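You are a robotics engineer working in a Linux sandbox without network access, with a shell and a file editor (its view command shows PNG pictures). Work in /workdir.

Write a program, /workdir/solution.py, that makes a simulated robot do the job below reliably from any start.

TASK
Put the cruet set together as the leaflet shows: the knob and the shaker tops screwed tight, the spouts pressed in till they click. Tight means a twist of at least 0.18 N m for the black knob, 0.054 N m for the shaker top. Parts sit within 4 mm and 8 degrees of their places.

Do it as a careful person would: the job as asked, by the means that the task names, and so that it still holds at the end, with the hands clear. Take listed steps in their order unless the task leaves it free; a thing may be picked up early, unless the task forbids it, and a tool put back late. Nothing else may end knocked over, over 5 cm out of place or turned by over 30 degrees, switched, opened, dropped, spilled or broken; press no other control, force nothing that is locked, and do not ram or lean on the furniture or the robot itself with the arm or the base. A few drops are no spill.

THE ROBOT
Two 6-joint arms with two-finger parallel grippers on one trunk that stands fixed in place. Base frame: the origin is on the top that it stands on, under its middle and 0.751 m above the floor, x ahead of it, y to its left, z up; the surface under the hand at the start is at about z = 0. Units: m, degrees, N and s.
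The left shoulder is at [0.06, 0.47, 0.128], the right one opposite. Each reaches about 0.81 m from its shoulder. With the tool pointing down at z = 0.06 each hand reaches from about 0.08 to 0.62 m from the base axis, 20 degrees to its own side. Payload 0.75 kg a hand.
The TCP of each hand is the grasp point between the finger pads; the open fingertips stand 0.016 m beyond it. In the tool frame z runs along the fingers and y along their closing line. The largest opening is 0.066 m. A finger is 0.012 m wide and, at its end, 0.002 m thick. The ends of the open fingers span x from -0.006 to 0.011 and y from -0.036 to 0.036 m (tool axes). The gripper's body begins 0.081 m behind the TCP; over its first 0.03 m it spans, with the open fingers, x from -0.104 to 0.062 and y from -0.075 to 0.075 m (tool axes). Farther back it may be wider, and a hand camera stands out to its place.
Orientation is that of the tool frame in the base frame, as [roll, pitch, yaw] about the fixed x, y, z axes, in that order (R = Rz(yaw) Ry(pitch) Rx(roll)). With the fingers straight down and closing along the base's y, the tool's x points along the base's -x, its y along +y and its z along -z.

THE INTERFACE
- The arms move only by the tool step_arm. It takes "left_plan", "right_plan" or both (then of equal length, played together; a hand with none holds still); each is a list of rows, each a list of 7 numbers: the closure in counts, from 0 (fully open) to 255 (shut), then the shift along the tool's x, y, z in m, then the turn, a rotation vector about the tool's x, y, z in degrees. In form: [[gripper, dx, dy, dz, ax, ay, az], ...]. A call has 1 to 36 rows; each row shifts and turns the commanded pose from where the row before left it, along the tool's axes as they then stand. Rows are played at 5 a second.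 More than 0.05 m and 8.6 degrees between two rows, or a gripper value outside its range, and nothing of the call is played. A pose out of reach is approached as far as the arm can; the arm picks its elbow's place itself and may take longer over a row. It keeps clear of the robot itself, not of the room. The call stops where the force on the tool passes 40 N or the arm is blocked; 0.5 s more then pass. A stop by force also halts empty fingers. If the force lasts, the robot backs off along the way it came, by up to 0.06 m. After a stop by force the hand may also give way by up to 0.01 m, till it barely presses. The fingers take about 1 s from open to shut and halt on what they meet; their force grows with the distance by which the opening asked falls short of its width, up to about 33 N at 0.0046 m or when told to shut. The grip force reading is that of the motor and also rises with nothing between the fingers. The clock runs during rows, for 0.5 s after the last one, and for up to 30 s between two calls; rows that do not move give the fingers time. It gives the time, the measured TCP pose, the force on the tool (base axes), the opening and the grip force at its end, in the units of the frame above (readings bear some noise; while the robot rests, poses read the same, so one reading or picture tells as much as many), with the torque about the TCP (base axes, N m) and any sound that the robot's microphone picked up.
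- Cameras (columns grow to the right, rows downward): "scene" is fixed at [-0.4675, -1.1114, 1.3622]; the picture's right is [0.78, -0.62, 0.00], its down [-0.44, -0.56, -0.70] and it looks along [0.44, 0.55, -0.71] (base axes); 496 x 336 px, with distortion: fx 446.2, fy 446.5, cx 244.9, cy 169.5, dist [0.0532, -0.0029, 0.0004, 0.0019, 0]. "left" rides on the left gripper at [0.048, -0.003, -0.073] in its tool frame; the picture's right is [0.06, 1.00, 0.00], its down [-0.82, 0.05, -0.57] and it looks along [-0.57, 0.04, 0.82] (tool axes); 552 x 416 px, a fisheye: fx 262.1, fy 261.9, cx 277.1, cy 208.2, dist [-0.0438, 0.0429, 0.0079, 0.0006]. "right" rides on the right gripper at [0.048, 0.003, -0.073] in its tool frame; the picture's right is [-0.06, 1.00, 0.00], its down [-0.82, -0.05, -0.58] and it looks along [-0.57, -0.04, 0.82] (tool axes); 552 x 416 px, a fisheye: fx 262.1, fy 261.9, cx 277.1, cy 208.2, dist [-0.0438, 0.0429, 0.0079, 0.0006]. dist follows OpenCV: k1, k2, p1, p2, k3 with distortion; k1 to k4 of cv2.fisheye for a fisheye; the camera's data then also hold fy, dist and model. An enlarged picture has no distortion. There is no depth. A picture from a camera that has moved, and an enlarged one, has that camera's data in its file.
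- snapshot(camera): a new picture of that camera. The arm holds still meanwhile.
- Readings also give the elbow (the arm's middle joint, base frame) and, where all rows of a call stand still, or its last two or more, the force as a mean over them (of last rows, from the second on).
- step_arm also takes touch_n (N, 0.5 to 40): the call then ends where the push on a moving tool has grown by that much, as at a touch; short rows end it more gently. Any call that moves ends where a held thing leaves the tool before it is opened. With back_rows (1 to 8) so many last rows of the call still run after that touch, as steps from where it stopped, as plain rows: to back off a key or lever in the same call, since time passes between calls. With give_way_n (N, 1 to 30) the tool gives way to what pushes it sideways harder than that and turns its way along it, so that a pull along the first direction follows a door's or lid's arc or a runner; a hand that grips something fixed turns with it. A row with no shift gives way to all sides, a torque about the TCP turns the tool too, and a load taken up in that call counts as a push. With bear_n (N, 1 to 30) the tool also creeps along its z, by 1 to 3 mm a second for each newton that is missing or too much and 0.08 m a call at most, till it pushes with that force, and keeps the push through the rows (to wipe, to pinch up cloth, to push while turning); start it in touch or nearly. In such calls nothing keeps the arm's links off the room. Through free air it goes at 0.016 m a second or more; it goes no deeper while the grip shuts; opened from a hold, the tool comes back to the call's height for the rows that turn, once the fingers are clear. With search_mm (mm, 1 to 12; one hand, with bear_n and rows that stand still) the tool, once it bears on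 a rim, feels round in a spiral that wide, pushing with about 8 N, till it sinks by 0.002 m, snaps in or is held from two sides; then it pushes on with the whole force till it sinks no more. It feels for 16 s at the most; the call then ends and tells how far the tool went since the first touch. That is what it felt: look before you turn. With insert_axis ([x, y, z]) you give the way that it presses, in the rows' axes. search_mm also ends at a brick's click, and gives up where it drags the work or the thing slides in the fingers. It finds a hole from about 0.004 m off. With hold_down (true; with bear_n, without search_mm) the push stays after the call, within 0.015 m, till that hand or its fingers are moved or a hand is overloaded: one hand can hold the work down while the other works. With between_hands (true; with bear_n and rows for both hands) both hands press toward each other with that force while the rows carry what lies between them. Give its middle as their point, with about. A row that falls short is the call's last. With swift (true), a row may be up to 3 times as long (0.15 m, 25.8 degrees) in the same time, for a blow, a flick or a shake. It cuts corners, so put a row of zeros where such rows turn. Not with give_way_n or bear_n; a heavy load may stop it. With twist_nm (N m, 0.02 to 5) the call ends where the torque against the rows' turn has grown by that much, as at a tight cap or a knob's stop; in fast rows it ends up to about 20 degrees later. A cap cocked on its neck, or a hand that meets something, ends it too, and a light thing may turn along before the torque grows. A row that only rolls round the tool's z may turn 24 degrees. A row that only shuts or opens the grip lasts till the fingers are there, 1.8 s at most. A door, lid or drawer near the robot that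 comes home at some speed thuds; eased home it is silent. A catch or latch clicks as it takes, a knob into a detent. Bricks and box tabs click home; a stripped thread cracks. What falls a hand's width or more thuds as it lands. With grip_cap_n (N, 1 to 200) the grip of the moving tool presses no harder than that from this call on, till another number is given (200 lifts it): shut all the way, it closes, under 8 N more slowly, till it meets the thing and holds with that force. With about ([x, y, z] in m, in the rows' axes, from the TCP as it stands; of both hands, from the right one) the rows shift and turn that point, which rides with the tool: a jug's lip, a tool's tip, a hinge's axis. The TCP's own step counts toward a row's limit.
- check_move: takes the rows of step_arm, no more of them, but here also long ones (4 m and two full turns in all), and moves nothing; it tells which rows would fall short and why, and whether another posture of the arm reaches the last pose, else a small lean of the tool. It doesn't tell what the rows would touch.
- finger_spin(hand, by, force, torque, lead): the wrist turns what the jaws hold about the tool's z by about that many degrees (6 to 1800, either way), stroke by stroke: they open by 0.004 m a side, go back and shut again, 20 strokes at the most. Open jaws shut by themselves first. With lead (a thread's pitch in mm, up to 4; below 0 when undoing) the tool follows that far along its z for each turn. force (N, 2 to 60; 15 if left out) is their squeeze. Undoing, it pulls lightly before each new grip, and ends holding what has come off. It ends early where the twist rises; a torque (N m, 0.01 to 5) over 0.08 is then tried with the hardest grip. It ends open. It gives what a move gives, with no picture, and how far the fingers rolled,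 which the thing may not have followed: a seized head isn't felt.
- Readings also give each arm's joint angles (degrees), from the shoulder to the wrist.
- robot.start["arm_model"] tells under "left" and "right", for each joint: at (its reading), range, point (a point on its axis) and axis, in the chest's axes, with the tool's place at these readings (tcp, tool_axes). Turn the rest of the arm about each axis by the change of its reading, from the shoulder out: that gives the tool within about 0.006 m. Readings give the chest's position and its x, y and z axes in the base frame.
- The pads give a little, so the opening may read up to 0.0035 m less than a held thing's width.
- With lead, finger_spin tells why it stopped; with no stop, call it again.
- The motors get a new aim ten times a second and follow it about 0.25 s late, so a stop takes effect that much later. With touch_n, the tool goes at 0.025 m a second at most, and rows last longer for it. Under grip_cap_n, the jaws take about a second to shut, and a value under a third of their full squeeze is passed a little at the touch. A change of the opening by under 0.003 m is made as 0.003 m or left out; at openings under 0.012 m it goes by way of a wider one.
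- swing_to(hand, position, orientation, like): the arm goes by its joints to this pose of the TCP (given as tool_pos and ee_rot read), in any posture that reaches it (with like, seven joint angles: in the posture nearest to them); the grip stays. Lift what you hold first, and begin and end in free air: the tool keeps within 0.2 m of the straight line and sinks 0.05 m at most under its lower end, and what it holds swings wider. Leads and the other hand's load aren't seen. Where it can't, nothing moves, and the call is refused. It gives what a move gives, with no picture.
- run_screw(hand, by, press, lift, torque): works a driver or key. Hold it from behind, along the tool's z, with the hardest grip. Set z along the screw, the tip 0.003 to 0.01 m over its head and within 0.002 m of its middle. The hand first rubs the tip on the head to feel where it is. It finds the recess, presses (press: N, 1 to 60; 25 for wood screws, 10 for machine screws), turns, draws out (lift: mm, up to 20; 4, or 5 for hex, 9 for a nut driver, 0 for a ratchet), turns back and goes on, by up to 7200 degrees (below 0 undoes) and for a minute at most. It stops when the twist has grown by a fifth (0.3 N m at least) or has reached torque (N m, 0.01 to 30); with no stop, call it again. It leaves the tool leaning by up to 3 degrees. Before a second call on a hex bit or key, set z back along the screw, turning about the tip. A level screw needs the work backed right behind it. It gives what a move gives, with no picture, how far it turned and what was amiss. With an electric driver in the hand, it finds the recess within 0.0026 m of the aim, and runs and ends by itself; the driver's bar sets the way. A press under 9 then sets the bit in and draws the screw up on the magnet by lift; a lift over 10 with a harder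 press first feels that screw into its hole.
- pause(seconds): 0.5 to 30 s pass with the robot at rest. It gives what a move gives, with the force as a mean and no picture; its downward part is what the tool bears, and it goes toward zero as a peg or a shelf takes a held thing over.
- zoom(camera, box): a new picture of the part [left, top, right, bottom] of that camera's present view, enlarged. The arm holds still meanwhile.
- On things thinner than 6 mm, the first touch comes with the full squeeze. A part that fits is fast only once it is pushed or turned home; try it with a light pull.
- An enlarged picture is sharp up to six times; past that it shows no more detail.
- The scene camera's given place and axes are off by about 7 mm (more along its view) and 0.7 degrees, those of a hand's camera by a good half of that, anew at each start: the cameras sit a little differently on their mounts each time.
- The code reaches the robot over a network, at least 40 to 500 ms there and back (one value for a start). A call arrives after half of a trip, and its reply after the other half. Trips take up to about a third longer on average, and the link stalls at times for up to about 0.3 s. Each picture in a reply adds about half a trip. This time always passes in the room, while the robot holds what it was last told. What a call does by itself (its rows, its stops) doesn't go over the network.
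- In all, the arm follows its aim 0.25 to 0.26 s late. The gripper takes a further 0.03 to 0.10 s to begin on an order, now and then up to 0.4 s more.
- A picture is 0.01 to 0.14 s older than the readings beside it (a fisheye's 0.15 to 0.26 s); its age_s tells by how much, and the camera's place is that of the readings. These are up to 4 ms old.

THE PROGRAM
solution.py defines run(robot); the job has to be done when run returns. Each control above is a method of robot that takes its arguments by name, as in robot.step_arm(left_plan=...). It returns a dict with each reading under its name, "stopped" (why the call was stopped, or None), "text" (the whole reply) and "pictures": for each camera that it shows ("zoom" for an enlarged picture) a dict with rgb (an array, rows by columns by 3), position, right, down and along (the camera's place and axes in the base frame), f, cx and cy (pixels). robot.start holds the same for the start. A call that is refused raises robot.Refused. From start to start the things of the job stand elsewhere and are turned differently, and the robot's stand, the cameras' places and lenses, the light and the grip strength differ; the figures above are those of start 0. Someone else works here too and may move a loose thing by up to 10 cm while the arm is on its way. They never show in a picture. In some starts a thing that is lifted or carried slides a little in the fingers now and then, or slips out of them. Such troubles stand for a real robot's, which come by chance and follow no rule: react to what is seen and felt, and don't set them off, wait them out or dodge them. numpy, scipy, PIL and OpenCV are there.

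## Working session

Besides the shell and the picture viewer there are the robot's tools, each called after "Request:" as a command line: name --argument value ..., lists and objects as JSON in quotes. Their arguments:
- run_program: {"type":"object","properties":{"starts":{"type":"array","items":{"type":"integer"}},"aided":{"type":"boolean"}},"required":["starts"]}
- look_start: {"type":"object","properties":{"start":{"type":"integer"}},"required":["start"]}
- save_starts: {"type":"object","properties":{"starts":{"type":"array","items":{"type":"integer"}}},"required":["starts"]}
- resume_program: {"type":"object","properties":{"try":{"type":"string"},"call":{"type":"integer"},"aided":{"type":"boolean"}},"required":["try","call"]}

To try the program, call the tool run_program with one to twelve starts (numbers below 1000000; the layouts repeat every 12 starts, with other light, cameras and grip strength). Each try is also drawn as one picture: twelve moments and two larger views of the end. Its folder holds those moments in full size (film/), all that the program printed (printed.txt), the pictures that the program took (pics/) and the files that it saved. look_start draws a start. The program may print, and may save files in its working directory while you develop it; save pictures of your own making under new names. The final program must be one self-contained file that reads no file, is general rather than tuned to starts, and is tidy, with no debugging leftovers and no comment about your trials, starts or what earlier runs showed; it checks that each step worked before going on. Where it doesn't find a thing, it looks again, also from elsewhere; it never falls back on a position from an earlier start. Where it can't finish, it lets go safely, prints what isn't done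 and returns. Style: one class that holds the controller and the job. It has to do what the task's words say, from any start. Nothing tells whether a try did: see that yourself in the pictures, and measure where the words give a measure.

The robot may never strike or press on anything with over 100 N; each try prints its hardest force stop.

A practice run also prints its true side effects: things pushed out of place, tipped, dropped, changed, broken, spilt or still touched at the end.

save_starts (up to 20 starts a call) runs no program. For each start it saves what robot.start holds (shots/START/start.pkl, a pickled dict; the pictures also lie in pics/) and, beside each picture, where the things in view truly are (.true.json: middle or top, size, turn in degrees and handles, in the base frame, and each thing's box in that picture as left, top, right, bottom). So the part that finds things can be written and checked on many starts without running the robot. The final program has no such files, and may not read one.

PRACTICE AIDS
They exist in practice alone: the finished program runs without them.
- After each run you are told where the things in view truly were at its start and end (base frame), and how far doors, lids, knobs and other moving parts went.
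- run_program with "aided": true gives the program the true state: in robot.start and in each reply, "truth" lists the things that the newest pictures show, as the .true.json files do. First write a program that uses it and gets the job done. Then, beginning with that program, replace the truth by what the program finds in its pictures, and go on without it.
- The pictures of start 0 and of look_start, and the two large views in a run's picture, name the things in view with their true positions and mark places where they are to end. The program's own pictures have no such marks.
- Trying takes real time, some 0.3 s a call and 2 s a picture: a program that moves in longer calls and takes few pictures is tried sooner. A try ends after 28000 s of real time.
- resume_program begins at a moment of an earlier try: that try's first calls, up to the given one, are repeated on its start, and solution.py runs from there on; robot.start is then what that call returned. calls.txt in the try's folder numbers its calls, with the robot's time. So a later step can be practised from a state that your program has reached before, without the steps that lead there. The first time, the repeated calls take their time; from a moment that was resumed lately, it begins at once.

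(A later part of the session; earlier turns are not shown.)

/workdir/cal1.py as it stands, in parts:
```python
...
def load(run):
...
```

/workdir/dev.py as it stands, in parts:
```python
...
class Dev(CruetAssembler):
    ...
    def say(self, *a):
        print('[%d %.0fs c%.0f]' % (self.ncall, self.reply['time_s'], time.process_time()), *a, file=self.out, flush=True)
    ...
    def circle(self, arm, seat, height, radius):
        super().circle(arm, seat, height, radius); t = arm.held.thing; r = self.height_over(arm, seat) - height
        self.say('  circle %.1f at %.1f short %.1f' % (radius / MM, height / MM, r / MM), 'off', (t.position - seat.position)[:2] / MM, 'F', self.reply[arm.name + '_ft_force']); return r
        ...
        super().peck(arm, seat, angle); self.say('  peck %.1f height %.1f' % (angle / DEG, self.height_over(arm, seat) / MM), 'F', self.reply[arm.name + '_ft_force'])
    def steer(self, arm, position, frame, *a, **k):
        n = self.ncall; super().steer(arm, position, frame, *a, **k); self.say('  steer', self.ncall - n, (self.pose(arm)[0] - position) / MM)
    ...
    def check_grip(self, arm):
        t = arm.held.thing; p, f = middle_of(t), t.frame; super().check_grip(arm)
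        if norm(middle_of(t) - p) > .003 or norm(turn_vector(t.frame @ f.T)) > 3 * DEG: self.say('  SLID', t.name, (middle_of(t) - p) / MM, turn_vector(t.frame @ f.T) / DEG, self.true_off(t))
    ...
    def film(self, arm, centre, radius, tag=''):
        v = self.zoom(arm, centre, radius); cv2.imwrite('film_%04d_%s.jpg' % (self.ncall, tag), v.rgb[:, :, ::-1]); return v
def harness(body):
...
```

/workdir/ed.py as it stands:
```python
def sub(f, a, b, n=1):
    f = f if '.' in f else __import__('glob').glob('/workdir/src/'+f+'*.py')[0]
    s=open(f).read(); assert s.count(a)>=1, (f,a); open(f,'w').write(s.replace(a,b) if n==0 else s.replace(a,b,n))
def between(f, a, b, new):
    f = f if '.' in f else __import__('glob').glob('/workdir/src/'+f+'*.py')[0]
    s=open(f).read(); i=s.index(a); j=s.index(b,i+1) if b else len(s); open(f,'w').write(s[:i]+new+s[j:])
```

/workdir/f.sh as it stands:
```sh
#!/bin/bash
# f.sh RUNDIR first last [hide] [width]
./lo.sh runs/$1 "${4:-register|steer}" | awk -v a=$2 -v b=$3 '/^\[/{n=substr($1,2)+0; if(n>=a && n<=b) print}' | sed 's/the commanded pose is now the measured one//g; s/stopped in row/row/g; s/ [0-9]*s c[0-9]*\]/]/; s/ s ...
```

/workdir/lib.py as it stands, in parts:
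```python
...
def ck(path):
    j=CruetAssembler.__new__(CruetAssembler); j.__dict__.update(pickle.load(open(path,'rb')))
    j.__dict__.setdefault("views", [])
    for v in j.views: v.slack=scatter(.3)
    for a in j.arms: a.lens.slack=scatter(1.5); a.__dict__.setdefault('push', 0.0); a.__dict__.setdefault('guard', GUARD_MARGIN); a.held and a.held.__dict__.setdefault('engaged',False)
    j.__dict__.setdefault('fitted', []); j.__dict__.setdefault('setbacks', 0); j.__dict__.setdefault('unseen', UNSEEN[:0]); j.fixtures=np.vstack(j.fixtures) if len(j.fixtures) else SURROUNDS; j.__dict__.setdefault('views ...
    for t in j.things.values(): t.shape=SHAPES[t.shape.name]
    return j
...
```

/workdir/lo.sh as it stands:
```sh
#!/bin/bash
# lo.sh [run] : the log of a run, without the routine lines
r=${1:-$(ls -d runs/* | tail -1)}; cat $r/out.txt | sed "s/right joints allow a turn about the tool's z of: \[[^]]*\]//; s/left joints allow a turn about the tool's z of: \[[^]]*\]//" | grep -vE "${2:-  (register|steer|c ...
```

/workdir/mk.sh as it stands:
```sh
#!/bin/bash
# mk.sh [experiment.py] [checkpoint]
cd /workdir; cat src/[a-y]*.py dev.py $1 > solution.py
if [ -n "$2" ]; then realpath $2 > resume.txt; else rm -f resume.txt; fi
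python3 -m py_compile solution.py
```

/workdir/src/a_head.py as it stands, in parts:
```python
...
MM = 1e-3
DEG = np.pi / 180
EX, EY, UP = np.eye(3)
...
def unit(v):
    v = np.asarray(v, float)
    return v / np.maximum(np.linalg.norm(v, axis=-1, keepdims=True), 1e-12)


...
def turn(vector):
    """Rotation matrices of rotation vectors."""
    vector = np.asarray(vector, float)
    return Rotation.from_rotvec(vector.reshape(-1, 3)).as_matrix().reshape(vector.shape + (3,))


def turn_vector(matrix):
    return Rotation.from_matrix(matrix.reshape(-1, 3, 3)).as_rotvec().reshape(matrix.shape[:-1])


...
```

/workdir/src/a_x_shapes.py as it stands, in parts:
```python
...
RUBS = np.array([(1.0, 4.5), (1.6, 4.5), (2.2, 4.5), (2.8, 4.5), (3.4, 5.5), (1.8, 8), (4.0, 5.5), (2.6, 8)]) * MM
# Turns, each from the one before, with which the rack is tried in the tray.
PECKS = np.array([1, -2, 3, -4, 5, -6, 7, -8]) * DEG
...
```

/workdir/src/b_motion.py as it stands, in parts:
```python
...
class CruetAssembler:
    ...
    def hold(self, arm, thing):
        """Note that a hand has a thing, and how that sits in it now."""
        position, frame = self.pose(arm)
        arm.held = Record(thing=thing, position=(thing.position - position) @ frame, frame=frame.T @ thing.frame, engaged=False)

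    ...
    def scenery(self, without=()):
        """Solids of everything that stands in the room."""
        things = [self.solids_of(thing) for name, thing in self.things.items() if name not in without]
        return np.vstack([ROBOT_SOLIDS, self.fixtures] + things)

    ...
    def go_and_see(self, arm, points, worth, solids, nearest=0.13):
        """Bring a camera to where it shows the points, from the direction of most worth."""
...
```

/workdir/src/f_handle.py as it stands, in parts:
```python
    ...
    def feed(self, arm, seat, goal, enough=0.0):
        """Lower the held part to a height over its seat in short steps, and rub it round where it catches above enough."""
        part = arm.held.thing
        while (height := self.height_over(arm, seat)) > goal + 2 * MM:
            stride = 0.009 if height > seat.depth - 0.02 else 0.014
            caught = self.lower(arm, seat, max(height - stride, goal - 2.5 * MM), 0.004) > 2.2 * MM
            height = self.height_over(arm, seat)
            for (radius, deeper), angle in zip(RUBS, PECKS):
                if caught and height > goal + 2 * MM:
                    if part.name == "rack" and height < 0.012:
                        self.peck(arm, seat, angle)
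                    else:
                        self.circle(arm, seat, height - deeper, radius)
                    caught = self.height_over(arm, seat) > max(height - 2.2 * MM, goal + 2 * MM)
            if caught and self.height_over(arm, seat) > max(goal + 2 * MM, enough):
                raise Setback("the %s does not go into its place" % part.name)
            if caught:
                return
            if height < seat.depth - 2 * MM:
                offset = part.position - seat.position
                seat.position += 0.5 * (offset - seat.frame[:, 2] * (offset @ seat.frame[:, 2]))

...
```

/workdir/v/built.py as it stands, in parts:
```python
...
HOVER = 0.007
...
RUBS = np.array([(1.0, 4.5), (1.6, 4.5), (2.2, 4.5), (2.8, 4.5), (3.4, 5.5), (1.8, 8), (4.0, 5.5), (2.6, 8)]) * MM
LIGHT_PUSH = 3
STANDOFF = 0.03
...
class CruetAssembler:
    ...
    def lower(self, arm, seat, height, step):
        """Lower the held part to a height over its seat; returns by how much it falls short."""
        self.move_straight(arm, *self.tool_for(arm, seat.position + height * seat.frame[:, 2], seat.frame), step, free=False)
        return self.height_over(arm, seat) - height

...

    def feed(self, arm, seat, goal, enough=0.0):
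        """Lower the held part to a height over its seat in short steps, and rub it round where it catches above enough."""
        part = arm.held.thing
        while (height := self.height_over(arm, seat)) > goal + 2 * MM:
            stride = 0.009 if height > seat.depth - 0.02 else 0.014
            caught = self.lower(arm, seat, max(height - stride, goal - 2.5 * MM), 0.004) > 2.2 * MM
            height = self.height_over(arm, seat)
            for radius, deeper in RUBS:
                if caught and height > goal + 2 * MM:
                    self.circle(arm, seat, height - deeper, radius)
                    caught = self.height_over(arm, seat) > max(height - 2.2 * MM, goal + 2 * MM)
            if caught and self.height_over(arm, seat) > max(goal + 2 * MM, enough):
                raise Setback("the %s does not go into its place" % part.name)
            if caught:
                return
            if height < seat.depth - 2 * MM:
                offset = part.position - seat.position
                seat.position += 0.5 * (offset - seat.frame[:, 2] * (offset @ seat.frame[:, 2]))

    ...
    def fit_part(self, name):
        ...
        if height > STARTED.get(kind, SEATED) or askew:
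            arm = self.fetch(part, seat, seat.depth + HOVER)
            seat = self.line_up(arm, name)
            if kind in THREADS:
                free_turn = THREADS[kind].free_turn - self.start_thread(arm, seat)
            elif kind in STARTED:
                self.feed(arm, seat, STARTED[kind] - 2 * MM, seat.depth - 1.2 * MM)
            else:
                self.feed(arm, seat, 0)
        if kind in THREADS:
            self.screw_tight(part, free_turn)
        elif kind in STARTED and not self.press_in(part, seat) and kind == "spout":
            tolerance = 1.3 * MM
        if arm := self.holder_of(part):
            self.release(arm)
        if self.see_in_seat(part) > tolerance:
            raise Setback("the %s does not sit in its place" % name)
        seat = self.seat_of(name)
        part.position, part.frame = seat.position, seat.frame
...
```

Request:
resume_program --try "045_start33" --call 111 --aided true

```text
start 33: the program ran to its end; ended at 444 s after 65 calls; force stops 0; side effects: none; picture: runs/046_start33/film.png
truly, at the start (base frame, m): cruet stand middle [0.335, 0.006, 0.091], turned 167.0 degrees; holed rack middle [0.376, 0.29, 0.036], turned -90.0 degrees; wooden stem middle [0.274, 0.39, 0.058], turned -90.0 degrees; white collar middle [0.269, 0.325, 0.015], turned -90.0 degrees; oil bottle middle [0.396, -0.234, 0.064], turned -36.0 degrees; vinegar bottle middle [0.425, -0.309, 0.064], turned 22.0 degrees; salt caster middle [0.298, -0.438, 0.018], turned -1.0 degrees; pepper caster middle [0.399, -0.384, 0.044], turned 30.0 degrees; sugar caster middle [0.304, -0.303, 0.044], turned 95.0 degrees; mustard pot middle [0.464, -0.143, 0.027], turned 25.0 degrees; blue liner middle [0.233, 0.183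, 0.037], turned 18.0 degrees; mustard lid middle [0.17, 0.205, 0.013], turned 52.0 degrees; mustard dipper middle [0.219, -0.34, 0.05], turned -90.0 degrees; black knob middle [0.269, 0.26, 0.027], turned -90.0 degrees; pouring spout middle [0.265, -0.212, 0.022], turned 29.0 degrees; pouring spout middle [0.171, -0.339, 0.013], turned -139.0 degrees
truly, at the end (base frame, m): cruet stand middle [0.253, -0.015, 0.091], turned -90.0 degrees; holed rack middle [0.253, -0.016, 0.04], turned -90.0 degrees; wooden stem middle [0.274, 0.39, 0.058], turned -90.0 degrees; white collar middle [0.269, 0.325, 0.015], turned -90.0 degrees; oil bottle middle [0.396, -0.234, 0.064], turned -36.0 degrees; vinegar bottle middle [0.425, -0.309, 0.064], turned 22.0 degrees; salt caster middle [0.298, -0.438, 0.018], turned -1.0 degrees; pepper caster middle [0.399, -0.384, 0.044], turned 30.0 degrees; sugar caster middle [0.304, -0.303, 0.044], turned 95.0 degrees; mustard pot middle [0.464, -0.143, 0.027], turned 25.0 degrees; blue liner middle [0.233, 0.183, 0.037], turned 18.0 degrees; mustard lid middle [0.17, 0.205, 0.013], turned 52.0 degrees; black knob middle [0.269, 0.26, 0.027], turned -90.0 degrees; pouring spout middle [0.265, -0.212, 0.022], turned 29.0 degrees; shaker top middle [0.188, 0.373, 0.019], turned 46.0 degrees; shaker top middle [0.14, 0.284, 0.009], turned 89.0 degrees
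```

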